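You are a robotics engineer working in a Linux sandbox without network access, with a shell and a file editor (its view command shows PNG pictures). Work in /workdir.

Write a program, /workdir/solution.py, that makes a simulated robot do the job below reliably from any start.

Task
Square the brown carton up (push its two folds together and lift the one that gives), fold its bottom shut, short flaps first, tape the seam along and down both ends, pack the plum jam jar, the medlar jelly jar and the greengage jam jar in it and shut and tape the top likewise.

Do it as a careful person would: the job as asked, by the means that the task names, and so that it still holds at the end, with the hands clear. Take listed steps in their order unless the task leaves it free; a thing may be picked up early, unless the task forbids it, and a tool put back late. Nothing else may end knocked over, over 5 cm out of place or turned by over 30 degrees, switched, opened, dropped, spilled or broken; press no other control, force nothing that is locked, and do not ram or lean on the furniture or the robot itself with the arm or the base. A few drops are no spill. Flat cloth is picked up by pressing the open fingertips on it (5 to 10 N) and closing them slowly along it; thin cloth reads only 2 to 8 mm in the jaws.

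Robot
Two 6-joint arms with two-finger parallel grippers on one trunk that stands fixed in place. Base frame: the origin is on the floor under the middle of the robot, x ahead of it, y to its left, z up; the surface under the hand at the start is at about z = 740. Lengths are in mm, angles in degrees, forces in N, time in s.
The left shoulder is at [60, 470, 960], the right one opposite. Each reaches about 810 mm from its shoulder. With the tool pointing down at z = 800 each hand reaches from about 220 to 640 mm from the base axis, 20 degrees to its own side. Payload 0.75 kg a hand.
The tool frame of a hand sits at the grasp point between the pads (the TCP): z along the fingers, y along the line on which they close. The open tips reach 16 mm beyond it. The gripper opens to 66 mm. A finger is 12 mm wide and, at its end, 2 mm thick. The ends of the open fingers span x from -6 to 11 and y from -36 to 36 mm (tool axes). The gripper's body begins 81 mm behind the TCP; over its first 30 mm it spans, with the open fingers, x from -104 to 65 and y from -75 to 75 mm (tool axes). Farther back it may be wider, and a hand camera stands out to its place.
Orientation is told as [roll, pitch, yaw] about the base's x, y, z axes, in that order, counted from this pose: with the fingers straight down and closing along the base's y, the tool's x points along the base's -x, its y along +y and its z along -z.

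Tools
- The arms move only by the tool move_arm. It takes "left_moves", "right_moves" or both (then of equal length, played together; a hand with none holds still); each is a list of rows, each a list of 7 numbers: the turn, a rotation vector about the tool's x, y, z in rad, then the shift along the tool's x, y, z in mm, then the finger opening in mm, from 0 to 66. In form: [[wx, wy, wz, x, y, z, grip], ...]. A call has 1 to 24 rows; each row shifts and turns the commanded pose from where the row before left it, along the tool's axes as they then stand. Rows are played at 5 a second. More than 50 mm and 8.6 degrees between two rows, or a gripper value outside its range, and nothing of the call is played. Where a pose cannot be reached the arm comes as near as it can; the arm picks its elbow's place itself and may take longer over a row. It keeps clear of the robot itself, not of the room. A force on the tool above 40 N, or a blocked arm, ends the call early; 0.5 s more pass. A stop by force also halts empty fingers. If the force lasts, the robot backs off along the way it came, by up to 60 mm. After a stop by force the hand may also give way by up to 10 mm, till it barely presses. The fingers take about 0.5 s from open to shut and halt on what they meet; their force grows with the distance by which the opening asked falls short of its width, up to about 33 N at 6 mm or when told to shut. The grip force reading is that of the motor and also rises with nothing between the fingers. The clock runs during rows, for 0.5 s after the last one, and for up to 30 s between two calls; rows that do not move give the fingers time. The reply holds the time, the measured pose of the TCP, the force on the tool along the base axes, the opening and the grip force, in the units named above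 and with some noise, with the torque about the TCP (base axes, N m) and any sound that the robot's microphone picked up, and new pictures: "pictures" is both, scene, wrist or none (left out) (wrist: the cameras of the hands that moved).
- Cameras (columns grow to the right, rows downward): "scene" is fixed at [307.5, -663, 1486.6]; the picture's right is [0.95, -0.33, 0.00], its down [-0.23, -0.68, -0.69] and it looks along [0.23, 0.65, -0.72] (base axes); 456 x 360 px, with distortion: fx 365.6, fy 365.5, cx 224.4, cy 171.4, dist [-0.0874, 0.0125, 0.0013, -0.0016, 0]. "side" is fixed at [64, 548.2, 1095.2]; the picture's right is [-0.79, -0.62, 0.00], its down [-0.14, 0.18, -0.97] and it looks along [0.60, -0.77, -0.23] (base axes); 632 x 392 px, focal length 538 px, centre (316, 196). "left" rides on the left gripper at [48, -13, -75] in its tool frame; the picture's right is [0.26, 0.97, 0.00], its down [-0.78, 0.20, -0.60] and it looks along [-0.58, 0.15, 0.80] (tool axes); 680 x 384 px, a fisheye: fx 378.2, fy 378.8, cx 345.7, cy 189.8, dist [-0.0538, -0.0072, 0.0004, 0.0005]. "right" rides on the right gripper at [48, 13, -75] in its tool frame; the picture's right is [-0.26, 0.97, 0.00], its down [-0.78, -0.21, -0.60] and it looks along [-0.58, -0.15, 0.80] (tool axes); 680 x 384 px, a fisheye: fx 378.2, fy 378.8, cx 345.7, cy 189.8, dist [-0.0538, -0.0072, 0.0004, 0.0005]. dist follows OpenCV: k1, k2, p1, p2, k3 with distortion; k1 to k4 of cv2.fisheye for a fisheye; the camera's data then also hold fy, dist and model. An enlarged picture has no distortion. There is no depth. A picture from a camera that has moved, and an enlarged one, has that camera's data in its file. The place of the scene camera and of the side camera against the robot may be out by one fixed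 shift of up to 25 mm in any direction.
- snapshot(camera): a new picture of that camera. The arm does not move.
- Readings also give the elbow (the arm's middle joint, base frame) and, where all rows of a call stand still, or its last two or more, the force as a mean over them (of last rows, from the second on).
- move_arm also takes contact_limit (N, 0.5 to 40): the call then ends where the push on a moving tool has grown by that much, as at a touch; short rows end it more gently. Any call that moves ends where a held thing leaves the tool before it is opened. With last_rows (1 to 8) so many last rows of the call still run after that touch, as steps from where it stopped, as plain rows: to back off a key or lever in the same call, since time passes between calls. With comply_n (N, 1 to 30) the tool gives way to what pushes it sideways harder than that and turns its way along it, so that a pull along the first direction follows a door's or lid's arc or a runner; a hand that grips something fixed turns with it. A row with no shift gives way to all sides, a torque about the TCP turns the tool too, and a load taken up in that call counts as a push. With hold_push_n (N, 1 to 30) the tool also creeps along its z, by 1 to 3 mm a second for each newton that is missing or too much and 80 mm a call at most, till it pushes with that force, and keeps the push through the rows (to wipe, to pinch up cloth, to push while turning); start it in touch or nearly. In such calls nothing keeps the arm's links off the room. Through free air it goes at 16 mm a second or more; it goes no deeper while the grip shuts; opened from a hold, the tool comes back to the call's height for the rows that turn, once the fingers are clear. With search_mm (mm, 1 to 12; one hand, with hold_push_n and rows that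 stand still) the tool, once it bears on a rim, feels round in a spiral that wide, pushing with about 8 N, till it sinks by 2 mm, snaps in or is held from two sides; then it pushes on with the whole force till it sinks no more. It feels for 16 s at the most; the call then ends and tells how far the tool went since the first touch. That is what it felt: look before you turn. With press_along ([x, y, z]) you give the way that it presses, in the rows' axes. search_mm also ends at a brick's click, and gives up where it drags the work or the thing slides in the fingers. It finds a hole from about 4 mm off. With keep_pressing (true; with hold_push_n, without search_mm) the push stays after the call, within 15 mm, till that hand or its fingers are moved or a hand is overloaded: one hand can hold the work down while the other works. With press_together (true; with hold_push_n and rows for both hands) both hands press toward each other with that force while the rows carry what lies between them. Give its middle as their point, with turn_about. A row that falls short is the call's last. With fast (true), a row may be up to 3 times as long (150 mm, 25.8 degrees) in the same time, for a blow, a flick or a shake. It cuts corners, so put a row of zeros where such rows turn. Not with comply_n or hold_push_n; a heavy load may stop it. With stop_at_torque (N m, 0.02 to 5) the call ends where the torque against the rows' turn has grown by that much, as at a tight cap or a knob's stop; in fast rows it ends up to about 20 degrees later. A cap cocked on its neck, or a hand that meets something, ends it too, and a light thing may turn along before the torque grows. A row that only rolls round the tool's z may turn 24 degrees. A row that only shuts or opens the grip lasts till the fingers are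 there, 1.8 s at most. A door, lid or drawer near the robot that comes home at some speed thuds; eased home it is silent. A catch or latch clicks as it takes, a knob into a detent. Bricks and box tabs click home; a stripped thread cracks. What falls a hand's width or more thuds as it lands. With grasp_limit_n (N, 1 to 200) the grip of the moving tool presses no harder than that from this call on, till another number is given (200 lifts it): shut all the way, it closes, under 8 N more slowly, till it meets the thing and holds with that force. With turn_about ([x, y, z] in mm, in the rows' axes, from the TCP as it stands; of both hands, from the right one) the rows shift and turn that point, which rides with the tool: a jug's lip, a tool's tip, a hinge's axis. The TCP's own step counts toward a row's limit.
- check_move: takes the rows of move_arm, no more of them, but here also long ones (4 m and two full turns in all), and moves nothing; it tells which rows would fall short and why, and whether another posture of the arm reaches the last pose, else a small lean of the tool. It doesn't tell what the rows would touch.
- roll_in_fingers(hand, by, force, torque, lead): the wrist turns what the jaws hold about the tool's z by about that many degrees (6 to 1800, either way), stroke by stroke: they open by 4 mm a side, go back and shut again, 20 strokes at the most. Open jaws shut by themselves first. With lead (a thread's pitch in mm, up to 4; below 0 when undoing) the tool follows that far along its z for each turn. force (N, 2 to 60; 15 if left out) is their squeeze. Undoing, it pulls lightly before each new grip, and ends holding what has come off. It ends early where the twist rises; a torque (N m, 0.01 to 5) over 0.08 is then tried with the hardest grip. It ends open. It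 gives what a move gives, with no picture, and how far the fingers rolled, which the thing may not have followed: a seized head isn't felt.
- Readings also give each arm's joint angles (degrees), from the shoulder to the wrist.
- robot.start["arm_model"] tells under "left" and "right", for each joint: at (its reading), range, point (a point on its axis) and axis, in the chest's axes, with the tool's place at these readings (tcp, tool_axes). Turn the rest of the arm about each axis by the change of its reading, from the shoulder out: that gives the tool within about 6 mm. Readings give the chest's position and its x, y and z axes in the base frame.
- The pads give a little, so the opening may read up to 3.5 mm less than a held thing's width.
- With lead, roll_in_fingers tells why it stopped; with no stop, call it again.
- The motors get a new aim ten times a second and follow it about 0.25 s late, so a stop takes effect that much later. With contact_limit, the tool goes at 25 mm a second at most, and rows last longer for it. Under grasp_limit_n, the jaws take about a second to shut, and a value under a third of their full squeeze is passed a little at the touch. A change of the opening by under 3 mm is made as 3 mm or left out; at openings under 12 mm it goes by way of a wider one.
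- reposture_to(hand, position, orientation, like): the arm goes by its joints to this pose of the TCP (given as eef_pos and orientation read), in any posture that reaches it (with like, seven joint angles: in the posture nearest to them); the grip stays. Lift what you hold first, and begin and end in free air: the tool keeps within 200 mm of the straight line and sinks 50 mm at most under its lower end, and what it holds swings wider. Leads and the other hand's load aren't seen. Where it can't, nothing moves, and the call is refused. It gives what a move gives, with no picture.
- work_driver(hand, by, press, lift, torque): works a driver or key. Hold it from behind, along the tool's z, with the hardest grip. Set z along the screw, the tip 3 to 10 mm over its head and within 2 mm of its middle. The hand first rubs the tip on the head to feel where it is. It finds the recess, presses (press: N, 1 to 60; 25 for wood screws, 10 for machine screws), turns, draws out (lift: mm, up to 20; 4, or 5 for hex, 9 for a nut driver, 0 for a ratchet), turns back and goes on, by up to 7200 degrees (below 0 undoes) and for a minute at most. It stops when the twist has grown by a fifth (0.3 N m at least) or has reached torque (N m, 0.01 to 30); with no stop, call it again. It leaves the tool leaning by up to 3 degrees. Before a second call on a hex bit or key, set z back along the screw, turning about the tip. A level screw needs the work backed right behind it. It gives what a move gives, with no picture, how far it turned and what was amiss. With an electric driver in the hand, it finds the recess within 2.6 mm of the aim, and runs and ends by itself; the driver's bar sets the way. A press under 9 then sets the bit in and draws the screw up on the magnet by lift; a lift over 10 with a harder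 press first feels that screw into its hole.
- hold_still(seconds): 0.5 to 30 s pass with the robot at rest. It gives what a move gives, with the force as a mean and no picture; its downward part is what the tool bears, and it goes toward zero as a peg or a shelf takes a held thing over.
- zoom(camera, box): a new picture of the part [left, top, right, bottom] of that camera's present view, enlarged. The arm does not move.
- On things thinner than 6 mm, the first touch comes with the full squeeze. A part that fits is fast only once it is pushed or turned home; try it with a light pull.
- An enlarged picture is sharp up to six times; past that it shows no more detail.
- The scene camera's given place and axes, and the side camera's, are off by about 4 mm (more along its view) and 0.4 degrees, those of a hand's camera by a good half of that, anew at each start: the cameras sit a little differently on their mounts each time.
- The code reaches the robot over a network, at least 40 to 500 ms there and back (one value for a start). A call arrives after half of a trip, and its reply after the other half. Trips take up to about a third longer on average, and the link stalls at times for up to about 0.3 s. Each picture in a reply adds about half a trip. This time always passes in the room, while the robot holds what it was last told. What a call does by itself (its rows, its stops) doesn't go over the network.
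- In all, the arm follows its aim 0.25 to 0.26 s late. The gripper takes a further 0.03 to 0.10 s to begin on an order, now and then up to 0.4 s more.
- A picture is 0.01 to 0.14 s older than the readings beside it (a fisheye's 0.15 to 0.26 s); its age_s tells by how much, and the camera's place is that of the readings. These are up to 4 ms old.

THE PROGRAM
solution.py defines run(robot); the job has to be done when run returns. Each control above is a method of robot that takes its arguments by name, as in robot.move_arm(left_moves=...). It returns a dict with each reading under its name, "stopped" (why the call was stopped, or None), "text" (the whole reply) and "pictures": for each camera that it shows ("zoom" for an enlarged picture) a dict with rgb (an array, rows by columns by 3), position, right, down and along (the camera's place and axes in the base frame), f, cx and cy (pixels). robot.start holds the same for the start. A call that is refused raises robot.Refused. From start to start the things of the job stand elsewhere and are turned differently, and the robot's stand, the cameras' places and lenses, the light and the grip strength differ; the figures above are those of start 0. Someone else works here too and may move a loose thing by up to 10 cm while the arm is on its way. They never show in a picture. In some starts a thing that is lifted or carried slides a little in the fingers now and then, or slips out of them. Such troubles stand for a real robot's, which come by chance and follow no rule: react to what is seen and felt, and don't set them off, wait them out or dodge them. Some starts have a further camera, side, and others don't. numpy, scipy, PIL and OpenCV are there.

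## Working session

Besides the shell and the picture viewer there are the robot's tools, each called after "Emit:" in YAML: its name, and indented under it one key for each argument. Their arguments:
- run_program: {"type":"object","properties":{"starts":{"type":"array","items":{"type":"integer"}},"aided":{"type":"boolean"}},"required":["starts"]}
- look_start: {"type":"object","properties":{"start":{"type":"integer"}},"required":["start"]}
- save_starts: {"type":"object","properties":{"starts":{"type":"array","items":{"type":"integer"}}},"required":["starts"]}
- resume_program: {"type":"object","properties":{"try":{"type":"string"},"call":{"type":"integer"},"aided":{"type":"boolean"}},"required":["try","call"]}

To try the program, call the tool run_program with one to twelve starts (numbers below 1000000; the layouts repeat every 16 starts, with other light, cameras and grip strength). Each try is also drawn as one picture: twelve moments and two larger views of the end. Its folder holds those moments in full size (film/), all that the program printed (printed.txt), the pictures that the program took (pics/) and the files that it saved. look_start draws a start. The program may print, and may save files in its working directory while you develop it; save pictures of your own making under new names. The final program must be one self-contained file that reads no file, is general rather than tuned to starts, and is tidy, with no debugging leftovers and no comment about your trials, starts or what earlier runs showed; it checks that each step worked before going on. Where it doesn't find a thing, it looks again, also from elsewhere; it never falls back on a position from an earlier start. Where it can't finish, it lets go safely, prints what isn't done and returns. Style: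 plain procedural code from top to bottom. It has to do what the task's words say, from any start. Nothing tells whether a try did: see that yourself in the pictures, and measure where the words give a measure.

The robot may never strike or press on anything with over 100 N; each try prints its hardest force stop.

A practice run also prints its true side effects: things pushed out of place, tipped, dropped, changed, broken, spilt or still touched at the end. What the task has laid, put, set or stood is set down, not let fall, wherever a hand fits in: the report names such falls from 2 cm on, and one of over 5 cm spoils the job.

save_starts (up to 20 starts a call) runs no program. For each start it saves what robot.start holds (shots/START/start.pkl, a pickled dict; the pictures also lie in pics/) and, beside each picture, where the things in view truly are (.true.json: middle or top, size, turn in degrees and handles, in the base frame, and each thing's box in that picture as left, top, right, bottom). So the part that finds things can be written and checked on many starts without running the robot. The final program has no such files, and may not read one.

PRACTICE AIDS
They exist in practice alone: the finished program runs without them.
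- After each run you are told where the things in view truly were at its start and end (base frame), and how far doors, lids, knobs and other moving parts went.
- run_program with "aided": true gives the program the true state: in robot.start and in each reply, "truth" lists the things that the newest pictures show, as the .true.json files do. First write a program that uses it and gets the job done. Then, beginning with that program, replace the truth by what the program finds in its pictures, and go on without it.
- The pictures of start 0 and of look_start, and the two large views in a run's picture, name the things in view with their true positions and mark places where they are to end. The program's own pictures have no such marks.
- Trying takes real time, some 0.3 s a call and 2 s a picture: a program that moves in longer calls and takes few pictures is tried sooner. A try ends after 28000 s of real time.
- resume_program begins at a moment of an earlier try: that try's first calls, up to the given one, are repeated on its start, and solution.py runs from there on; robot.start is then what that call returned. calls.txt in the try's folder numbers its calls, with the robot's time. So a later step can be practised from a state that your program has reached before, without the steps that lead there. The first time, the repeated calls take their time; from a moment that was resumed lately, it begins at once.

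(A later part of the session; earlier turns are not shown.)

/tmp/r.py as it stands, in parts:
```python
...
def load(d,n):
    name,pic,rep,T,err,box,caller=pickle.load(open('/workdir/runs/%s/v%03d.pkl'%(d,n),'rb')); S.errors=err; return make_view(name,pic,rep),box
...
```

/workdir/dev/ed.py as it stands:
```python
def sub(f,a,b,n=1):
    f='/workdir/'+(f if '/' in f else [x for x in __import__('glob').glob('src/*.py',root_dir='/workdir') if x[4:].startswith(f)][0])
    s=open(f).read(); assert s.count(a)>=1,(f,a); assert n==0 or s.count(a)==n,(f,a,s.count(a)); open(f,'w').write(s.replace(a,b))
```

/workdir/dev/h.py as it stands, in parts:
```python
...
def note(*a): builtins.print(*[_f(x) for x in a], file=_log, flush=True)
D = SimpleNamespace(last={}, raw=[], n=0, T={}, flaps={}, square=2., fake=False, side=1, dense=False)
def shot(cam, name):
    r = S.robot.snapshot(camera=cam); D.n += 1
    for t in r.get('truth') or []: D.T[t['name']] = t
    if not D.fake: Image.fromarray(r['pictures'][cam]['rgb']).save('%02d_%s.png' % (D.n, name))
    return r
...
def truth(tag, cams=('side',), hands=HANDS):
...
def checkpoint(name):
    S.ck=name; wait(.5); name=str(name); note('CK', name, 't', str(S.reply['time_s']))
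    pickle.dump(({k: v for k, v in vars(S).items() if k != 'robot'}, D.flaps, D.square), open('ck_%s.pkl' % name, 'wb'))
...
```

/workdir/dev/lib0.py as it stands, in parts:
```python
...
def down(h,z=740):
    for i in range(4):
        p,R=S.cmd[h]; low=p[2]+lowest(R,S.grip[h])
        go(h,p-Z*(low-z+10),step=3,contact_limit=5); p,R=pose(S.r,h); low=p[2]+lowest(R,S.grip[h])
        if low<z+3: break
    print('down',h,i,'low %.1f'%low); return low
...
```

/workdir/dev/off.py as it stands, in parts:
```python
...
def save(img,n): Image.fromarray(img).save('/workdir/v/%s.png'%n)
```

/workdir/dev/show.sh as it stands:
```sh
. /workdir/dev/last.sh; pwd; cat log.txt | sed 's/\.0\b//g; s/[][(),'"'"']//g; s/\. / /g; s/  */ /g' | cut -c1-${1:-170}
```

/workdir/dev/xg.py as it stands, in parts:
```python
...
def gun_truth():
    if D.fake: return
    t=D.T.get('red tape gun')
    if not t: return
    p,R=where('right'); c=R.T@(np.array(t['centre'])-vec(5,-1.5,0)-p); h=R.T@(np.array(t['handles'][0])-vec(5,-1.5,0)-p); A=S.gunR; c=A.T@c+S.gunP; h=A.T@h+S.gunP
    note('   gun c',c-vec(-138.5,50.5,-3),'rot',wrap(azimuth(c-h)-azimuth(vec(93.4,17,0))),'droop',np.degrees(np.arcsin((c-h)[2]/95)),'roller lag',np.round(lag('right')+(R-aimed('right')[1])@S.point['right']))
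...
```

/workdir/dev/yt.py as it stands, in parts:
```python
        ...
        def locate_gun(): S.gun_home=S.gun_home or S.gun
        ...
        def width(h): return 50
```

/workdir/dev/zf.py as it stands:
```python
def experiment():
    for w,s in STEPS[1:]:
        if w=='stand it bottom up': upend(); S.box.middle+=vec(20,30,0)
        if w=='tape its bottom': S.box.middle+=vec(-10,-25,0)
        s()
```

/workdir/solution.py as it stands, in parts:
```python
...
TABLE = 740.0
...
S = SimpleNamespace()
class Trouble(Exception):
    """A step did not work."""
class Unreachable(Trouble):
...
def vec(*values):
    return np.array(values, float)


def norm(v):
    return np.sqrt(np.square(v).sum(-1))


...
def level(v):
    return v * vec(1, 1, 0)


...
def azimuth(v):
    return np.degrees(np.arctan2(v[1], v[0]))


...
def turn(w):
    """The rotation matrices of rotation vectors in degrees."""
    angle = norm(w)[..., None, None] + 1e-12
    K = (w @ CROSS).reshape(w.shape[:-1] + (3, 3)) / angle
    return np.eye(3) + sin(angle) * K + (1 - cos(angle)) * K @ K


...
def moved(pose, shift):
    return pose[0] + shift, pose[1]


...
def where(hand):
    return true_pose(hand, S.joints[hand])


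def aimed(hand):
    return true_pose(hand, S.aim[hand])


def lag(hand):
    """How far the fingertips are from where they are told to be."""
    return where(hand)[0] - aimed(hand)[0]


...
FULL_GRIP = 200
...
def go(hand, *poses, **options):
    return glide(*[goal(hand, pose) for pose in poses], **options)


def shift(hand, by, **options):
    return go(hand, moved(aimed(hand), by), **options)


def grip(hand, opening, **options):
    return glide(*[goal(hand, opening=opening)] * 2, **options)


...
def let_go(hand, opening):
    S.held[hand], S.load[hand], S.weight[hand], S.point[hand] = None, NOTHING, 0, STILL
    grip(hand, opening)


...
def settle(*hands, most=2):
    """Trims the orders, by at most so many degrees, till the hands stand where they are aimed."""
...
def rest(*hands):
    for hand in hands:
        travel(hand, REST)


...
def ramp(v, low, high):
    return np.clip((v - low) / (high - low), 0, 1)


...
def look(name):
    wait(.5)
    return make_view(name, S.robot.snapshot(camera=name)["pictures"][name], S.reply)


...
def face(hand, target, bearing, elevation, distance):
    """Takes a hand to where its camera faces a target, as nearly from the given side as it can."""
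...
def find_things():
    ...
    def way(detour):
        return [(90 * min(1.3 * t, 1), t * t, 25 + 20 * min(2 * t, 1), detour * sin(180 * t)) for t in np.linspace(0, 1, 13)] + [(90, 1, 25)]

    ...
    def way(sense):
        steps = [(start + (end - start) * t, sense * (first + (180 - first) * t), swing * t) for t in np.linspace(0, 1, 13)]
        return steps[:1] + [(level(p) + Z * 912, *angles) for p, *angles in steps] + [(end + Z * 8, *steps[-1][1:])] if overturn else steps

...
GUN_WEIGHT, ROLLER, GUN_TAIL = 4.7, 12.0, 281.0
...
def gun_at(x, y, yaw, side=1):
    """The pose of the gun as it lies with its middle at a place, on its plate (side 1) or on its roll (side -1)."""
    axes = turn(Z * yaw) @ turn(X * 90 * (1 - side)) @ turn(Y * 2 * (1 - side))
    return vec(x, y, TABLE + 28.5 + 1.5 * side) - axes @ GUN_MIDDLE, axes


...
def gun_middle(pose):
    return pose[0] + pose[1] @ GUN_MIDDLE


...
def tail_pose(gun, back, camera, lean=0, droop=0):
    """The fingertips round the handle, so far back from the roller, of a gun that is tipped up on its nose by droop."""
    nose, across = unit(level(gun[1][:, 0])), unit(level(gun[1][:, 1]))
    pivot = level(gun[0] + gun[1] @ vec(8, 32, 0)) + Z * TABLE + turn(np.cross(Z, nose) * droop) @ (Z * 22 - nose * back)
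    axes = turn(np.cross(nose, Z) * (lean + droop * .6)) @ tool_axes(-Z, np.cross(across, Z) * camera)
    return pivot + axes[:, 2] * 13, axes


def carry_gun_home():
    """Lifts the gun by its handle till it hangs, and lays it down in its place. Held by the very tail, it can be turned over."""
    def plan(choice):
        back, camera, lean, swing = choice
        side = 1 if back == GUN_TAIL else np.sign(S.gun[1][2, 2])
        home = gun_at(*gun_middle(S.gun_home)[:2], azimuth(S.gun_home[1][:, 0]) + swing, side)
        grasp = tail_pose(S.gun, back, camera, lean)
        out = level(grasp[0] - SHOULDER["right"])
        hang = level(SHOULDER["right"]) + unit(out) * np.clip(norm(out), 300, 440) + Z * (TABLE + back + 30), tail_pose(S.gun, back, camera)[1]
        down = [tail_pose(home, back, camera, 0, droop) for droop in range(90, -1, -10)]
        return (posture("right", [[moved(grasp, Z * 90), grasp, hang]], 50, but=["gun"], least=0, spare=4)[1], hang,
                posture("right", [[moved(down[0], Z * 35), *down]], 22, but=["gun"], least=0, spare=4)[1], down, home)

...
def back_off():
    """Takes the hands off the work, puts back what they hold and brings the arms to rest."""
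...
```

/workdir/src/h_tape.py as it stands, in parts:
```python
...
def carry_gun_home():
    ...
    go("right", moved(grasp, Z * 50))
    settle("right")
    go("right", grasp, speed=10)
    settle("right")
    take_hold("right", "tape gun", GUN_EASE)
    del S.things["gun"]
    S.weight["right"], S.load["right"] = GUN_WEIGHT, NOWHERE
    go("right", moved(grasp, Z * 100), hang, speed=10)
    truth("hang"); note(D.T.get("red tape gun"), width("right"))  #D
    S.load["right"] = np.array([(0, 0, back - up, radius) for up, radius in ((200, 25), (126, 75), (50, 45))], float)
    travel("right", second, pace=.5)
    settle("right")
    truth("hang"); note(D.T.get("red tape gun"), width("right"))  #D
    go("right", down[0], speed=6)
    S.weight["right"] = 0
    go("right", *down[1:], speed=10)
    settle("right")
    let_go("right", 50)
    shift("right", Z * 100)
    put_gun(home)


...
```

View /workdir/v/a.png

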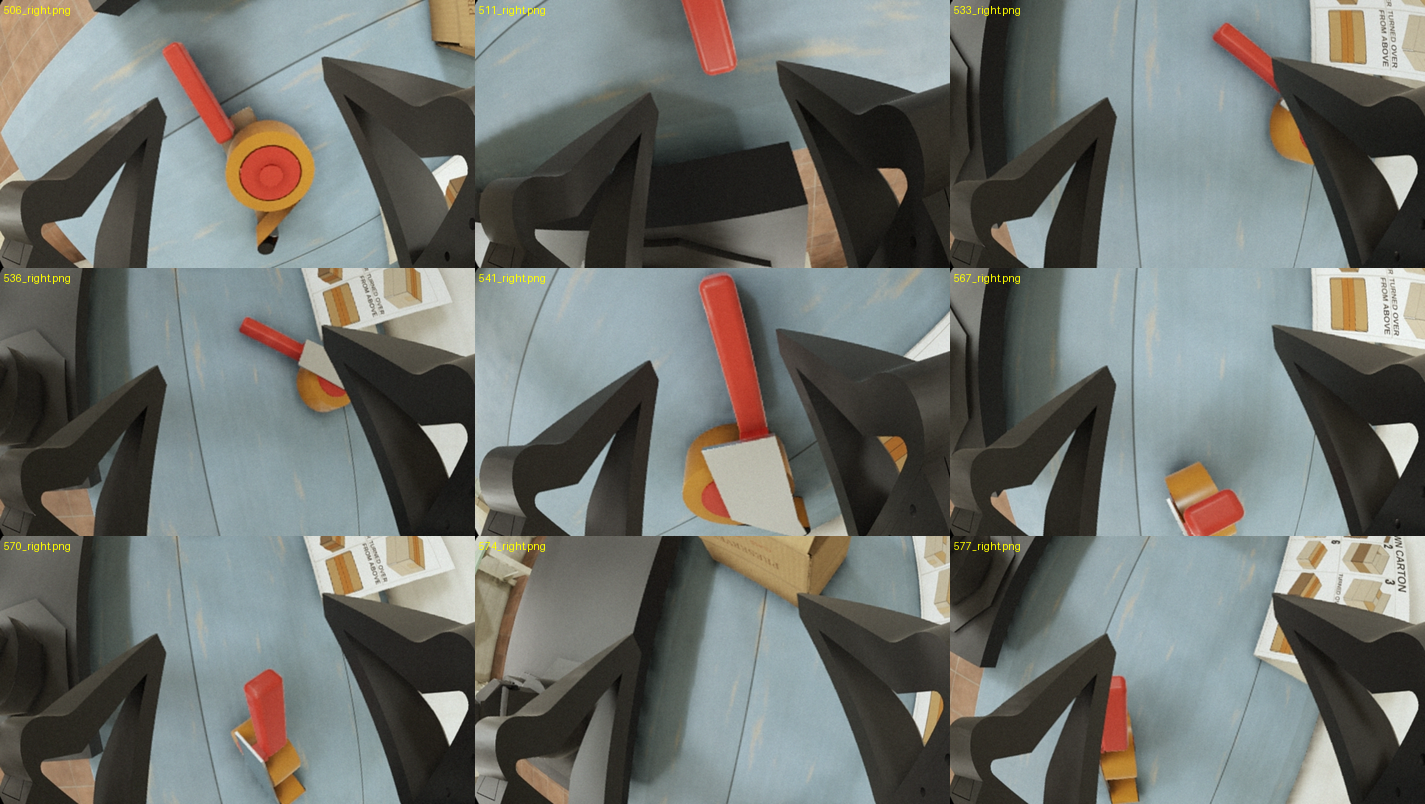

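```bash
cd /workdir && cat dev/x31.py; cat dev/mk.py; grep -l "^hang" runs/*/log.txt; sed -n 1,207p src/a_base.py | grep -n "^def \|^[A-Z_, ]* = " | cut -c1-150; sed -n '/^def leaning/,/^$/p;/^def tool_axes/,/^$/p;/^def carried/,/^$/p;/^DECK/,/^$/p' src/a_base.py
```

```text
def experiment():
    S.maybe = flap_shapes(); fold_short_flaps(); checkpoint('held')
    along, left = seam()
    for tilt, s, height, opening in ((26, 32, 4, 0), (26, 17, -7, 0), (26, 3, -12, 0), (26, -5, -12, 28),
                                     (20, -5, -12, 37), (13, -5, -12, 45), (6, 0, -12, 49), (0, 0, -12, 53)):
        force_through(goal("right", holder(tilt, s, height), opening, along * tilt / 12 * (opening > 0)) | goal("left"), speed=4, spin=3)
        b=truth('w%d'%opening,('scene','right','left')); note('   ',where('right')[0]-b.middle, S.box.middle-b.middle)
        if opening>20: zoom_at('scene',S.box.middle+Z*45,130,'z')
    grip("right", min(width("right") + 3, 53))
    slacken("left")
    glide(short_pusher("left", 88, 12), speed=10)
    shift("left", Z * 45 - along * 45, speed=10)
    truth("wedged")  #D
    set_flaps(90, along, -along)
    fold_long_flaps(True); survey(8,12)
"""python3 dev/mk.py EXP1,EXP2 [runs/X/ck_name.pkl[:function] ...] : builds the dev solution.py, prints the resume calls"""
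import sys,glob,pickle,base64,os,re
src=''.join(open(f).read() for f in sorted(glob.glob('/workdir/src/[a-y]_*.py')))
state={}
for a in sys.argv[2:]:
    f,_,fn=a.partition(':'); s=pickle.load(open(f,'rb')); t=s[0]['reply']['time_s']; pickle.dump(s,open('/tmp/ck.pkl','wb')); s[0].pop('reply'); state[round(t,1)]=base64.b64encode(pickle.dumps(s)).decode(),fn
    d=os.path.dirname(f); c=[l.split()[0] for l in open(d+'/calls.txt') if abs(float(l.split()[1])-t)<.06]; print('resume',os.path.basename(d),c)
open('/workdir/solution.py','w').write(src+open('/workdir/dev/h.py').read()+'STATE=%r\n'%state+''.join(open('/workdir/dev/%s.py'%f).read() for f in sys.argv[1].split(',')))
runs/072_start0/log.txt
runs/082_start212/log.txt
15:X, Y, Z, STILL = np.eye(4, 3)
16:HANDS = ("left", "right")
17:OTHER = {"left": "right", "right": "left"}
18:SIDE = {"left": 1, "right": -1}
19:TABLE = 740.0
22:S = SimpleNamespace()
35:CROSS = np.cross(np.eye(3), np.eye(3)[:, None]).reshape(3, 9)
38:def vec(*values):
42:def norm(v):
46:def unit(v):
50:def level(v):
54:def sin(a):
58:def cos(a):
62:def azimuth(v):
66:def wrap(a, period=360):
70:def turn(w):
73:    K = (w @ CROSS).reshape(w.shape[:-1] + (3, 3)) / angle
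77:def turn_of(R):
81:def heading(a):
85:def tool_axes(z, x):
92:def leaning(toward, tilt, camera):
97:def moved(pose, shift):
101:def between(a, b, share):
105:def block_distance(points, block):
114:SHOULDER = {"left": vec(60, 470, 960), "right": vec(60, -470, 960)}
115:UPPER_ARM, FOREARM, WRIST_TO_TCP, TCP_TO_TIP = vec(60, 0, 300), 300.0, 199.8, vec(2.5, 0, 16)
116:JOINT_LOW, JOINT_HIGH = vec(-175, -104, 20, -175, -105, -175), vec(175, 70, 178, 175, 126, 175)
117:TOOL_DOWN = np.diag([-1., 1., -1.])
118:DECK = (vec(-110, 0, 803), np.eye(3), vec(300, 700, 30))
121:FINGER_BALLS = np.array([(3, 1, -3, 3), (-3, 1, -3, 3), (0, 4, -14, 7), (8, 8, -30, 8), (-8, 8, -30, 8),
123:HAND_BALLS = np.array([(-2, y, -106, 23) for y in (-55, -20, 20, 55)] + [
128:def links(hand, q):
132:    R = turn(Z * s * q1)
134:    R = R @ turn(Y * (q2 + q3 - 90))
136:    R = R @ turn(X * s * q4) @ turn(Y * q5) @ turn(X * s * q6) @ turn(Y * 90)
140:def ideal_joints(hand, tcp, R, flip):
149:    M = (turn(Z * azimuth(w)) @ turn(Y * (q2 + q3 - 90))).T @ R @ turn(Y * -90)
155:def true_pose(hand, q, errors=None):
162:    W = turn(errors[1, 3:])
166:def joints_for(hand, pose, flip):
169:    W = turn(errors[1, 3:]).T
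176:def flip_of(q):
180:def carried(balls, pose):
186:def hand_balls(hand, opening):
191:def arm_balls(hand, q, opening):
201:def ball_gap(a, b):
205:def block_gap(balls, blocks):
def tool_axes(z, x):
    """The tool's axes with the fingers along z and the camera as nearly toward x as can be."""
    z = unit(z)
    x = unit(x - z * (x @ z))
    return np.column_stack([x, np.cross(z, x), z])

def leaning(toward, tilt, camera):
    """The tool's axes, leaning by tilt from upright so that the hand lies toward a level direction."""
    return tool_axes(-toward * sin(tilt) - Z * cos(tilt), camera)

DECK = (vec(-110, 0, 803), np.eye(3), vec(300, 700, 30))

def carried(balls, pose):
    """Balls given in tool axes, in the room."""
    centres = balls[:, :3] @ np.swapaxes(pose[1], -1, -2) + pose[0][..., None, :]
    return np.concatenate([centres, np.broadcast_to(balls[:, 3:], centres.shape[:-1] + (1,))], -1)
```

```bash
cd /workdir && python3 - <<'E'
exec(open('/workdir/dev/ed.py').read())
sub('h_','''    pivot = level(gun[0] + gun[1] @ vec(8, 32, 0)) + Z * TABLE + turn(np.cross(Z, nose) * droop) @ (Z * 22 - nose * back)
''','''    ahead = (nose * 30 + Z * 7) * ramp(droop, 60, 90)  # The nose is trailed at first, since an upright gun cannot give way.
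    pivot = level(gun[0] + gun[1] @ vec(8, 32, 0)) + Z * TABLE + ahead + turn(np.cross(Z, nose) * droop) @ (Z * 22 - nose * back)
''')
sub('h_','''        side = 1 if back == GUN_TAIL else np.sign(S.gun[1][2, 2])
''','''        side = np.sign((S.gun_home if back == GUN_TAIL else S.gun)[1][2, 2])
''')
sub('h_','''    truth("hang"); note(D.T.get("red tape gun"), width("right"))  #D
    S.load''','''    gun_truth("lifted")  #D
    grip("right", 0, grasp_limit_n=FULL_GRIP)
    S.load''')
sub('h_','''    truth("hang"); note(D.T.get("red tape gun"), width("right"))  #D
    go("right", down[0], speed=6)
    S.weight["right"] = 0
    go("right", *down[1:], speed=10)
    settle("right")
''','''    gun_truth("hang")  #D
    for pose, share in zip(down, (1, .8, .6, .4, .4, .3, .3, .2, .1, 0)):
        S.weight["right"] = GUN_WEIGHT * share
        if not go("right", pose, speed=8):
            raise Trouble("the tape gun does not lie down")
        gun_truth(share)  #D
    settle("right")
''')
open('/workdir/dev/yt.py','a').write('''def gun_truth(tag):
    if D.fake: return
    for cam in ('scene','right'):
        t={t['name']:t for t in S.robot.snapshot(camera=cam).get('truth') or []}.get('red tape gun')
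        if t: break
    if not t: return note('  gun',tag,'unseen')
    c,h=np.array(t['centre']),np.array(t['handles'][0]); d=c-h
    note('  gun',tag,'h-tip',np.round(h-where('right')[0]),'cz',c[2],'droop',-np.degrees(np.arcsin(d[2]/norm(d))),'tilt',t.get('tilt'),'w',round(width('right')),'lag',np.round(lag('right')))
''')
open('/workdir/dev/x33.py','w').write('''def experiment():
    find_things(); locate_gun(); home=S.gun_home; m=gun_middle(home); yaw=azimuth(home[1][:,0]); checkpoint('a')
    for k,(dx,dy,dyaw,side) in enumerate(((0,0,0,-1),(0,0,0,1),(-10,-20,-50,-1),(0,0,0,1))):
        S.gun_home=gun_at(m[0]+dx,m[1]+dy,yaw+dyaw,side); note('FLIP',k,m[:2]+vec(dx,dy),yaw+dyaw,side)
        try: S.tries=0; carry_gun_home(); S.gun_astray=True; locate_gun()
        except Trouble as e: note('TROUBLE',str(e)); back_off(); gun_truth('after'); shot('scene','trouble'); locate_gun()
    checkpoint('b')
    S.gun_home=home; real=globals()['gun_truth']
    def drop(tag):
        if tag==1: go('right',moved(aimed('right'),-Z*4),speed=3); let_go('right',50); shift('right',Z*60); raise Trouble('let go')
    globals()['gun_truth']=drop
    try: carry_gun_home()
    except Trouble as e: note(str(e))
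    real('toppled'); rest('right'); r=shot('scene','toppled'); note(D.T.get('red tape gun')); checkpoint('c')
    for b,d in ((150,320),(200,420),(120,480)):
        with suppress(Trouble): face('right',m,b,72,d); look('right')
''')
E
python3 dev/mk.py yt,x33; python3 - <<'E'
import ast;ast.parse(open('/workdir/solution.py').read())
E
```

```text
(no output)
```

Emit:
run_program:
  starts: [1000,23,6,139]
  aided: true

```text
start 1000: the program ran to its end; ended at 208 s after 99 calls; force stops 1, the hardest at 41 N; side effects: jam tape gun is still touched; picture: runs/085_start1000/film.png
truly, at the start (base frame, mm): brown carton middle [244.0, -193.0, 742.0], turned -90.0 degrees; plum jam jar middle [376.0, -17.0, 772.0], turned 174.0 degrees; brown carton inside top [202.0, -193.0, 813.0], turned -90.0 degrees; medlar jelly jar middle [478.0, 169.0, 772.0], turned -24.0 degrees; greengage jam jar middle [324.0, 157.0, 772.0], turned -11.0 degrees; brown carton back top flap middle [329.0, -332.0, 751.0], turned to 0.0 degrees (shut 90.0, open 0.0); brown carton front top flap middle [328.0, -192.0, 742.0], turned to 0.0 degrees (shut 90.0, open 0.0); brown carton left top flap middle [324.0, -162.0, 748.0], turned to 0.0 degrees (shut 90.0, open 0.0); brown carton back wall middle [245.0, -333.0, 751.0], turned to 178.0 degrees (shut 90.0, open 0.0); brown carton left wall middle [244.0, -163.0, 748.0], turned to 2.0 degrees (shut 90.0, open 0.0); brown carton back bottom flap middle [161.0, -333.0, 751.0], turned to 0.0 degrees (shut 90.0, open 0.0); brown carton left bottom flap middle [164.0, -163.0, 748.0], turned to 0.0 degrees (shut 90.0, open 0.0); brown carton front bottom flap middle [160.0, -193.0, 742.0], turned to 0.0 degrees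 (shut 90.0, open 0.0); red tape gun middle [419.0, -515.0, 769.0], turned 22.0 degrees; leaflet middle [729.0, -209.0, 873.0], turned -93.0 degrees
truly, at the end (base frame, mm): brown carton middle [207.0, -175.0, 742.0], turned -119.0 degrees; plum jam jar middle [376.0, -17.0, 772.0], turned 174.0 degrees; brown carton inside top [170.0, -154.0, 813.0], turned -119.0 degrees; medlar jelly jar middle [478.0, 169.0, 772.0], turned -24.0 degrees; greengage jam jar middle [324.0, 157.0, 772.0], turned -11.0 degrees; red tape gun middle [336.0, -527.0, 880.0], turned 108.0 degrees; brown carton back top flap middle [212.0, -338.0, 751.0], turned to 0.0 degrees (shut 90.0, open 0.0); brown carton back wall middle [139.0, -297.0, 751.0], turned to 178.0 degrees (shut 90.0, open 0.0); brown carton front top flap middle [280.0, -216.0, 742.0], turned to 0.0 degrees (shut 90.0, open 0.0)
truly, parts that move: brown carton back top flap turns from 90 (shut) to 0 (open) degrees: 0 at the start, 0 to 0 on the way, 0 at the end; brown carton front top flap turns from 90 (shut) to 0 (open) degrees: 0 at the start, 0 to 0 on the way, 0 at the end; brown carton left top flap turns from 90 (shut) to 0 (open) degrees: 0 at the start, 0 to 0 on the way, 0 at the end; brown carton back wall turns from 90 (shut) to 0 (open) degrees: 178 at the start, 178 to 178 on the way, 178 at the end; brown carton left wall turns from 90 (shut) to 0 (open) degrees: 2 at the start, 2 to 2 on the way, 2 at the end; brown carton back bottom flap turns from 90 (shut) to 0 (open) degrees: 0 at the start, 0 to 0 on the way, 0 at the end; brown carton left bottom flap turns from 90 (shut) to 0 (open) degrees: 0 at the start, 0 to 0 on the way, 0 at the end; brown carton front bottom flap turns from 90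 (shut) to 0 (open) degrees: 0 at the start, 0 to 0 on the way, 0 at the end

start 23: the program ran to its end; ended at 530 s after 274 calls; force stops 0; side effects: none; picture: runs/085_start23/film.png
truly, at the start (base frame, mm): plum jam jar middle [353.0, 208.0, 772.0], turned -123.0 degrees; brown carton inside top [455.0, -174.0, 813.0], turned -118.0 degrees; medlar jelly jar middle [597.0, -11.0, 772.0], turned 117.0 degrees; greengage jam jar middle [318.0, 62.0, 772.0], turned 75.0 degrees; brown carton back bottom flap middle [352.0, -278.0, 751.0], turned to 0.0 degrees (shut 90.0, open 0.0); brown carton front bottom flap middle [418.0, -155.0, 742.0], turned to 0.0 degrees (shut 90.0, open 0.0); brown carton left bottom flap middle [436.0, -130.0, 748.0], turned to 0.0 degrees (shut 90.0, open 0.0); brown carton right bottom flap middle [342.0, -307.0, 744.0], turned to -0.0 degrees (shut 90.0, open 0.0); brown carton back wall middle [426.0, -318.0, 751.0], turned to 178.0 degrees (shut 90.0, open 0.0); brown carton left wall middle [506.0, -168.0, 748.0], turned to 2.0 degrees (shut 90.0, open 0.0); brown carton back top flap middle [500.0, -357.0, 751.0], turned to 0.0 degrees (shut 90.0, open 0.0); brown carton left top flap middle [577.0, -205.0, 748.0], turned to 0.0 degrees (shut 90.0, open 0.0); brown carton front top flap middle [566.0, -234.0, 742.0], turned to 0.0 degrees (shut 90.0, open 0.0)
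truly, at the end (base frame, mm): plum jam jar middle [353.0, 208.0, 772.0], turned -123.0 degrees; brown carton inside top [455.0, -174.0, 813.0], turned -118.0 degrees; medlar jelly jar middle [597.0, -11.0, 772.0], turned 117.0 degrees; greengage jam jar middle [318.0, 62.0, 772.0], turned 75.0 degrees; brown carton back top flap middle [500.0, -357.0, 751.0], turned to 0.0 degrees (shut 90.0, open 0.0); brown carton back wall middle [426.0, -318.0, 751.0], turned to 178.0 degrees (shut 90.0, open 0.0); brown carton right bottom flap middle [342.0, -307.0, 744.0], turned to -0.0 degrees (shut 90.0, open 0.0)
truly, parts that move: brown carton back bottom flap turns from 90 (shut) to 0 (open) degrees: 0 at the start, 0 to 0 on the way, 0 at the end; brown carton front bottom flap turns from 90 (shut) to 0 (open) degrees: 0 at the start, 0 to 0 on the way, 0 at the end; brown carton left bottom flap turns from 90 (shut) to 0 (open) degrees: 0 at the start, 0 to 0 on the way, 0 at the end; brown carton right bottom flap turns from 90 (shut) to 0 (open) degrees: -0 at the start, -0 to -0 on the way, -0 at the end; brown carton back wall turns from 90 (shut) to 0 (open) degrees: 178 at the start, 178 to 178 on the way, 178 at the end; brown carton left wall turns from 90 (shut) to 0 (open) degrees: 2 at the start, 2 to 2 on the way, 2 at the end; brown carton back top flap turns from 90 (shut) to 0 (open) degrees: 0 at the start, 0 to 0 on the way, 0 at the end; brown carton left top flap turns from 90 (shut) to 0 (open) degrees: 0 at the start, 0 to 0 on the way, 0 at the end

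start 6: the program ran to its end; ended at 469 s after 323 calls; force stops 4, the hardest at 44 N; side effects: none; picture: runs/085_start6/film.png
truly, at the start (base frame, mm): brown carton middle [268.0, -156.0, 742.0], turned -92.0 degrees; plum jam jar middle [379.0, 238.0, 772.0], turned -120.0 degrees; brown carton inside top [226.0, -154.0, 813.0], turned -92.0 degrees; medlar jelly jar middle [323.0, 158.0, 772.0], turned -87.0 degrees; greengage jam jar middle [417.0, 37.0, 772.0], turned 110.0 degrees; brown carton left top flap middle [349.0, -129.0, 748.0], turned to 0.0 degrees (shut 90.0, open 0.0); brown carton left wall middle [270.0, -126.0, 748.0], turned to 2.0 degrees (shut 90.0, open 0.0); brown carton front top flap middle [352.0, -159.0, 742.0], turned to 0.0 degrees (shut 90.0, open 0.0); brown carton left bottom flap middle [190.0, -122.0, 748.0], turned to 0.0 degrees (shut 90.0, open 0.0); brown carton back top flap middle [347.0, -299.0, 751.0], turned to 0.0 degrees (shut 90.0, open 0.0); brown carton back wall middle [263.0, -295.0, 751.0], turned to 178.0 degrees (shut 90.0, open 0.0); brown carton front bottom flap middle [185.0, -152.0, 742.0], turned to 0.0 degrees (shut 90.0, open 0.0); brown carton right top flap middle [342.0, -329.0, 744.0], turned to -0.0 degrees (shut 90.0, open 0.0); brown carton right wall middle [262.0, -326.0, 744.0], turned to 2.0 degrees (shut 90.0, open 0.0); leaflet middle [610.0, -202.0, 873.0], turned -86.0 degrees; brown carton back bottom flap middle [179.0, -292.0, 751.0], turned to 0.0 degrees (shut 90.0, open 0.0)
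truly, at the end (base frame, mm): brown carton middle [268.0, -156.0, 742.0], turned -92.0 degrees; plum jam jar middle [379.0, 238.0, 772.0], turned -120.0 degrees; brown carton inside top [226.0, -154.0, 813.0], turned -92.0 degrees; medlar jelly jar middle [323.0, 158.0, 772.0], turned -87.0 degrees; greengage jam jar middle [417.0, 37.0, 772.0], turned 110.0 degrees; brown carton back top flap middle [347.0, -299.0, 751.0], turned to 0.0 degrees (shut 90.0, open 0.0); brown carton right top flap middle [342.0, -329.0, 744.0], turned to -0.0 degrees (shut 90.0, open 0.0); leaflet middle [610.0, -201.0, 873.0], turned -86.0 degrees; brown carton back wall middle [263.0, -295.0, 751.0], turned to 178.0 degrees (shut 90.0, open 0.0); brown carton right wall middle [262.0, -326.0, 744.0], turned to 2.0 degrees (shut 90.0, open 0.0); red tape gun middle [623.0, -472.0, 767.0], turned -15.0 degrees
truly, parts that move: brown carton left top flap turns from 90 (shut) to 0 (open) degrees: 0 at the start, 0 to 0 on the way, 0 at the end; brown carton left wall turns from 90 (shut) to 0 (open) degrees: 2 at the start, 2 to 2 on the way, 2 at the end; brown carton front top flap turns from 90 (shut) to 0 (open) degrees: 0 at the start, 0 to 0 on the way, 0 at the end; brown carton left bottom flap turns from 90 (shut) to 0 (open) degrees: 0 at the start, 0 to 0 on the way, 0 at the end; brown carton back top flap turns from 90 (shut) to 0 (open) degrees: 0 at the start, 0 to 0 on the way, 0 at the end; brown carton back wall turns from 90 (shut) to 0 (open) degrees: 178 at the start, 178 to 178 on the way, 178 at the end; brown carton front bottom flap turns from 90 (shut) to 0 (open) degrees: 0 at the start, 0 to 0 on the way, 0 at the end; brown carton right top flap turns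 from 90 (shut) to 0 (open) degrees: -0 at the start, -0 to -0 on the way, -0 at the end

start 139: the program ran to its end; ended at 493 s after 281 calls; force stops 0; side effects: none; picture: runs/085_start139/film.png
truly, at the start (base frame, mm): brown carton middle [463.0, -119.0, 742.0], turned -82.0 degrees; plum jam jar middle [545.0, 98.0, 772.0], turned -124.0 degrees; brown carton inside top [421.0, -125.0, 813.0], turned -82.0 degrees; medlar jelly jar middle [399.0, 36.0, 772.0], turned -115.0 degrees; greengage jam jar middle [354.0, 118.0, 772.0], turned 81.0 degrees; brown carton left bottom flap middle [380.0, -100.0, 748.0], turned to 0.0 degrees (shut 90.0, open 0.0); brown carton front bottom flap middle [380.0, -130.0, 742.0], turned to 0.0 degrees (shut 90.0, open 0.0); brown carton back bottom flap middle [398.0, -269.0, 751.0], turned to 0.0 degrees (shut 90.0, open 0.0); brown carton left wall middle [459.0, -89.0, 748.0], turned to 2.0 degrees (shut 90.0, open 0.0); brown carton right bottom flap middle [406.0, -298.0, 744.0], turned to -0.0 degrees (shut 90.0, open 0.0); brown carton back wall middle [482.0, -258.0, 751.0], turned to 178.0 degrees (shut 90.0, open 0.0); brown carton left top flap middle [539.0, -79.0, 748.0], turned to 0.0 degrees (shut 90.0, open 0.0); brown carton front top flap middle [546.0, -108.0, 742.0], turned to 0.0 degrees (shut 90.0, open 0.0); brown carton back top flap middle [565.0, -247.0, 751.0], turned to 0.0 degrees (shut 90.0, open 0.0)
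truly, at the end (base frame, mm): brown carton middle [463.0, -119.0, 742.0], turned -82.0 degrees; plum jam jar middle [545.0, 98.0, 772.0], turned -124.0 degrees; brown carton inside top [421.0, -125.0, 813.0], turned -82.0 degrees; medlar jelly jar middle [399.0, 36.0, 772.0], turned -115.0 degrees; greengage jam jar middle [354.0, 118.0, 772.0], turned 81.0 degrees; brown carton right bottom flap middle [406.0, -298.0, 744.0], turned to -0.0 degrees (shut 90.0, open 0.0); brown carton back bottom flap middle [398.0, -269.0, 751.0], turned to 0.0 degrees (shut 90.0, open 0.0); brown carton back wall middle [482.0, -258.0, 751.0], turned to 178.0 degrees (shut 90.0, open 0.0)
truly, parts that move: brown carton left bottom flap turns from 90 (shut) to 0 (open) degrees: 0 at the start, 0 to 0 on the way, 0 at the end; brown carton front bottom flap turns from 90 (shut) to 0 (open) degrees: 0 at the start, 0 to 0 on the way, 0 at the end; brown carton back bottom flap turns from 90 (shut) to 0 (open) degrees: 0 at the start, 0 to 0 on the way, 0 at the end; brown carton left wall turns from 90 (shut) to 0 (open) degrees: 2 at the start, 2 to 2 on the way, 2 at the end; brown carton right bottom flap turns from 90 (shut) to 0 (open) degrees: -0 at the start, -0 to -0 on the way, -0 at the end; brown carton back wall turns from 90 (shut) to 0 (open) degrees: 178 at the start, 178 to 178 on the way, 178 at the end; brown carton left top flap turns from 90 (shut) to 0 (open) degrees: 0 at the start, 0 to 0 on the way, 0 at the end; brown carton front top flap turns from 90 (shut) to 0 (open) degrees: 0 at the start, 0 to 0 on the way, 0 at the end
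```

```bash
cd /workdir; for s in 1000 6; do echo == $s; tail -n +3 runs/085_start$s/log.txt | grep -v "score\|^gun (" | sed 's/(the readings.*//' | cut -c1-150 | head -34; done; echo == 23;  tail -n +3 runs/085_start23/log.txt | grep -v "score\|^gun (" | cut -c1-150 | head -15
```

```text
== 1000
CK a t 137.2
FLIP 0 (420 -512) 23 -1
hold tape gun 22 (-0.29 0.25 -1)
  gun lifted h-tip (10 4 -37) cz 923 droop 79 tilt 94 w 22 lag (-0 1 2)
  gun hang h-tip (-13 -3 -43) cz 920 droop 76 tilt 100 w 22 lag (1 -1 -1)
  gun 1 h-tip (-17 -4 -42) cz 892 droop 80 tilt 96 w 22 lag (4 -1 8)
  gun 0.8 h-tip (-20 -5 -41) cz 892 droop 82 tilt 92 w 22 lag (4 0 11)
  gun 0.6 h-tip (-22 -4 -40) cz 888 droop 85 tilt 90 w 22 lag (6 0 18)
  gun 0.4 h-tip (-24 7 -34) cz 867 droop 80 tilt 90 w 28 lag (5 -0 11)
  gun 0.4 h-tip (-25 14 -30) cz 847 droop 69 tilt 90 w 34 lag (3 -0 7)
  gun 0.3 h-tip (-27 20 -28) cz 828 droop 60 tilt 90 w 38 lag (6 3 13)
STOP stopped in row 7 (right hand): the force on the tool passed its limit at 41 N 
TROUBLE the tape gun does not lie down
File "solution.py", line 2413, in run if 'experiment' in globals(): begin(robot); S.tries=0; resumed(); experiment() File "solution.py", line 2455, in
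== 6
CK a t 119.8
FLIP 0 (474 -510) 2.2 -1
hold tape gun 22 (-1.1 -0.11 -0.96)
  gun lifted h-tip (27 5 -35) cz 927 droop 79 tilt 85 w 22 lag (-1 -0 4)
  gun hang h-tip (16 9 -41) cz 934 droop 57 tilt 121 w 22 lag (-0 -1 -0)
  gun 1 h-tip (17 9 -41) cz 900 droop 58 tilt 121 w 22 lag (-1 -1 1)
  gun 0.8 h-tip (11 9 -42) cz 886 droop 63 tilt 115 w 22 lag (1 -1 -3)
  gun 0.6 h-tip (15 8 -40) cz 882 droop 60 tilt 119 w 22 lag (1 -1 0)
  gun 0.4 h-tip (23 7 -37) cz 871 droop 50 tilt 129 w 22 lag (-0 0 -3)
  gun 0.4 h-tip (29 7 -33) cz 859 droop 42 tilt 137 w 22 lag (-1 0 -2)
  gun 0.3 h-tip (35 7 -29) cz 842 droop 33 tilt 146 w 22 lag (-2 0 -3)
  gun 0.3 h-tip (41 7 -23) cz 823 droop 24 tilt 156 w 22 lag (-2 -0 -3)
  gun 0.2 h-tip (46 7 -18) cz 800 droop 14 tilt 166 w 22 lag (-4 0 -4)
  gun 0.1 h-tip (50 6 -10) cz 777 droop 4.2 tilt 176 w 22 lag (-5 -0 -3)
STOP stopped in row 7 (right hand): the force on the tool passed its limit at 44 N 
TROUBLE the tape gun does not lie down
  gun after unseen
FLIP 1 (474 -510) 2.2 1
hold tape gun 22 (0.92 0.21 1)
  gun lifted h-tip (17 5 -35) cz 926 droop 78 tilt 97 w 22 lag (1 1 3)
  gun hang h-tip (23 10 -36) cz 931 droop 61 tilt 63 w 22 lag (-0 1 -5)
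  gun 1 h-tip (23 8 -36) cz 902 droop 61 tilt 63 w 22 lag (-1 -0 1)
  gun 0.8 h-tip (20 8 -36) cz 889 droop 67 tilt 69 w 22 lag (0 -2 -4)
  gun 0.6 h-tip (23 7 -34) cz 885 droop 64 tilt 66 w 22 lag (1 -1 1)
  gun 0.4 h-tip (31 6 -30) cz 875 droop 53 tilt 54 w 22 lag (-1 -1 -3)
  gun 0.4 h-tip (36 7 -27) cz 863 droop 44 tilt 45 w 22 lag (-1 -1 -3)
  gun 0.3 h-tip (42 7 -21) cz 847 droop 35 tilt 35 w 22 lag (-2 -1 -3)
  gun 0.3 h-tip (47 6 -15) cz 829 droop 25 tilt 26 w 22 lag (-3 -1 -3)
  gun 0.2 h-tip (50 6 -9) cz 807 droop 15.3 tilt 16 w 22 lag (-4 -0 -3)
  gun 0.1 h-tip (53 5 -2) cz 783 droop 6 tilt 6 w 22 lag (-5 -1 -3)
  gun 0 h-tip (53 6 8) cz 773 droop -6 tilt 6 w 22 lag (0 -2 6)
STOP stopped in row 2 (right hand): the force on the tool passed its limit at 43 N 
FLIP 2 (464 -530) -48 -1
hold tape gun 22 (3.3 -0.41 1.8)
== 23
CK a t 147.6
FLIP 0 (477 -607) 1.6 -1
hold tape gun 22 (-1.7 2.1 -0.35)
  gun lifted h-tip (21 3 -33) cz 924 droop 79 tilt 87 w 22 lag (-1 2 0)
  gun hang h-tip (-1 4 -40) cz 924 droop 72 tilt 104 w 22 lag (0 1 -1)
  gun 1 h-tip (-1 4 -41) cz 892 droop 72 tilt 105 w 22 lag (0 1 4)
  gun 0.8 h-tip (5 4 -41) cz 888 droop 65 tilt 113 w 22 lag (2 -1 -2)
  gun 0.6 h-tip (11 4 -39) cz 881 droop 58 tilt 120 w 22 lag (1 1 -3)
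  gun 0.4 h-tip (19 4 -36) cz 870 droop 49 tilt 130 w 22 lag (-2 0 -6)
  gun 0.4 h-tip (25 4 -33) cz 858 droop 42 tilt 137 w 22 lag (-1 2 -3)
  gun 0.3 h-tip (32 4 -29) cz 841 droop 33 tilt 147 w 22 lag (-2 2 -4)
  gun 0.3 h-tip (37 4 -24) cz 822 droop 24 tilt 156 w 22 lag (-3 3 -4)
  gun 0.2 h-tip (42 4 -17) cz 800 droop 13.9 tilt 166 w 22 lag (-2 2 -4)
  gun 0.1 h-tip (48 3 -10) cz 777 droop 4.2 tilt 176 w 22 lag (-6 3 -4)
  gun 0 h-tip (48 4 9) cz 767 droop -3.6 tilt 176 w 22 lag (1 2 3)
```

```bash
cd /workdir && for s in 6 23 139; do echo == $s; grep "FLIP\|gun hang\|TROUBLE\|STOP\|toppled\|red tape\|^gun .* 1 (\|File" runs/085_start$s/log.txt | sed 's/(the readings.*//' | cut -c1-190 | tail -22; done; python3 - <<'E'
import glob,pickle
from PIL import Image
ims=[]
for s in (6,23,139):
    ims+=[pickle.load(open(f,'rb'))[1]['rgb'] for f in sorted(glob.glob('/workdir/runs/085_start%d/v*.pkl'%s))[-3:]]
M=Image.new('RGB',(476*3,269*3))
for i,im in enumerate(ims): M.paste(Image.fromarray(im).resize((476,269),Image.LANCZOS),(i%3*476,i//3*269))
M.save('/workdir/v/a.png')
E
```

```text
== 6
gun (474 -510 2.2) (2 2.5 2.2) 1 (483 -506 769) 2
FLIP 0 (474 -510) 2.2 -1
gun (472 -511 1.1) (-2.2 -1.7 -1.1) 1 (483 -506 769) 2
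  gun hang h-tip (16 9 -41) cz 934 droop 57 tilt 121 w 22 lag (-0 -1 -0)
STOP stopped in row 7 (right hand): the force on the tool passed its limit at 44 N 
TROUBLE the tape gun does not lie down
FLIP 1 (474 -510) 2.2 1
  gun hang h-tip (23 10 -36) cz 931 droop 61 tilt 63 w 22 lag (-0 1 -5)
STOP stopped in row 2 (right hand): the force on the tool passed its limit at 43 N 
FLIP 2 (464 -530) -48 -1
gun (476 -520 0.3) (-0.31 -1.9 -0.91) 1 (487 -515 769) 1
  gun hang h-tip (14 7 -38) cz 936 droop 64 tilt 115 w 22 lag (2 -1 4)
STOP stopped in row 7 (right hand): the force on the tool passed its limit at 40 N 
TROUBLE the tape gun does not lie down
FLIP 3 (474 -510) 2.2 1
  gun hang h-tip (21 10 -34) cz 935 droop 61 tilt 63 w 22 lag (-0 -0 -3)
STOP stopped in row 7 (right hand): the force on the tool passed its limit at 41 N 
TROUBLE the tape gun does not lie down
gun (470 -512 1.7) (-1.1 -1.9 -0.85) 1 (482 -507 769) 3
  gun toppled h-tip (-144 86 -303) cz 767 droop -3.6 tilt 176 w 50 lag (-0 1 -13)
== 23
gun (477 -607 1.6) (1.3 1.4 1.6) 1 (483 -606 769) 2
FLIP 0 (477 -607) 1.6 -1
gun (477 -609 1.4) (-0.56 -2 -0.19) 1 (483 -606 769) 2
  gun hang h-tip (-1 4 -40) cz 924 droop 72 tilt 104 w 22 lag (0 1 -1)
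FLIP 1 (477 -607) 1.6 1
  gun hang h-tip (12 4 -37) cz 928 droop 70 tilt 73 w 22 lag (0 1 -2)
FLIP 2 (467 -627) -48 -1
gun (478 -609 1.8) (-1.3 -2.7 -0.14) 1 (485 -606 769) 2
  gun hang h-tip (2 9 -38) cz 926 droop 73 tilt 104 w 22 lag (1 0 -0)
FLIP 3 (477 -607) 1.6 1
  gun hang h-tip (12 4 -37) cz 930 droop 69 tilt 72 w 22 lag (1 0 1)
gun (478 -608 2.9) (-2.3 -1.6 0.15) 1 (485 -606 769) 3
  gun toppled h-tip (-151 -29 -292) cz 769 droop -0 tilt 0 w 50 lag (1 -1 -15)
== 139
gun (500 -583 350) (-0.07 0.99 1.7) 1 (496 -585 769) -11
FLIP 0 (500 -583) -10.3 -1
gun (498 -586 -11.3) (-1.7 -3 -1) 1 (496 -585 769) -11
  gun hang h-tip (-7 1 -42) cz 923 droop 72 tilt 105 w 22 lag (1 0 -1)
FLIP 1 (500 -583) -10.3 1
  gun hang h-tip (2 -2 -39) cz 926 droop 71 tilt 74 w 22 lag (-0 -1 -1)
gun (505 -588 349) (-2.7 3.1 -2.5) 1 (500 -590 769) -11
FLIP 2 (490 -603) -60 -1
gun (502 -591 -11.4) (-2.8 -2.7 -0.85) 1 (500 -590 769) -11
  gun hang h-tip (-3 2 -41) cz 926 droop 68 tilt 110 w 22 lag (-0 1 -1)
FLIP 3 (500 -583) -10.3 1
  gun hang h-tip (2 -1 -37) cz 926 droop 73 tilt 76 w 22 lag (0 0 -2)
gun (499 -581 351) (-0.86 2.1 -1.4) 1 (494 -584 769) -10
gun (496 -585 -10.5) (-3.3 -3.7 -1.1) 1 (494 -584 769) -10
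  gun toppled h-tip (-196 -101 -291) cz 769 droop -0 tilt 0 w 50 lag (-1 -1 -16)
```

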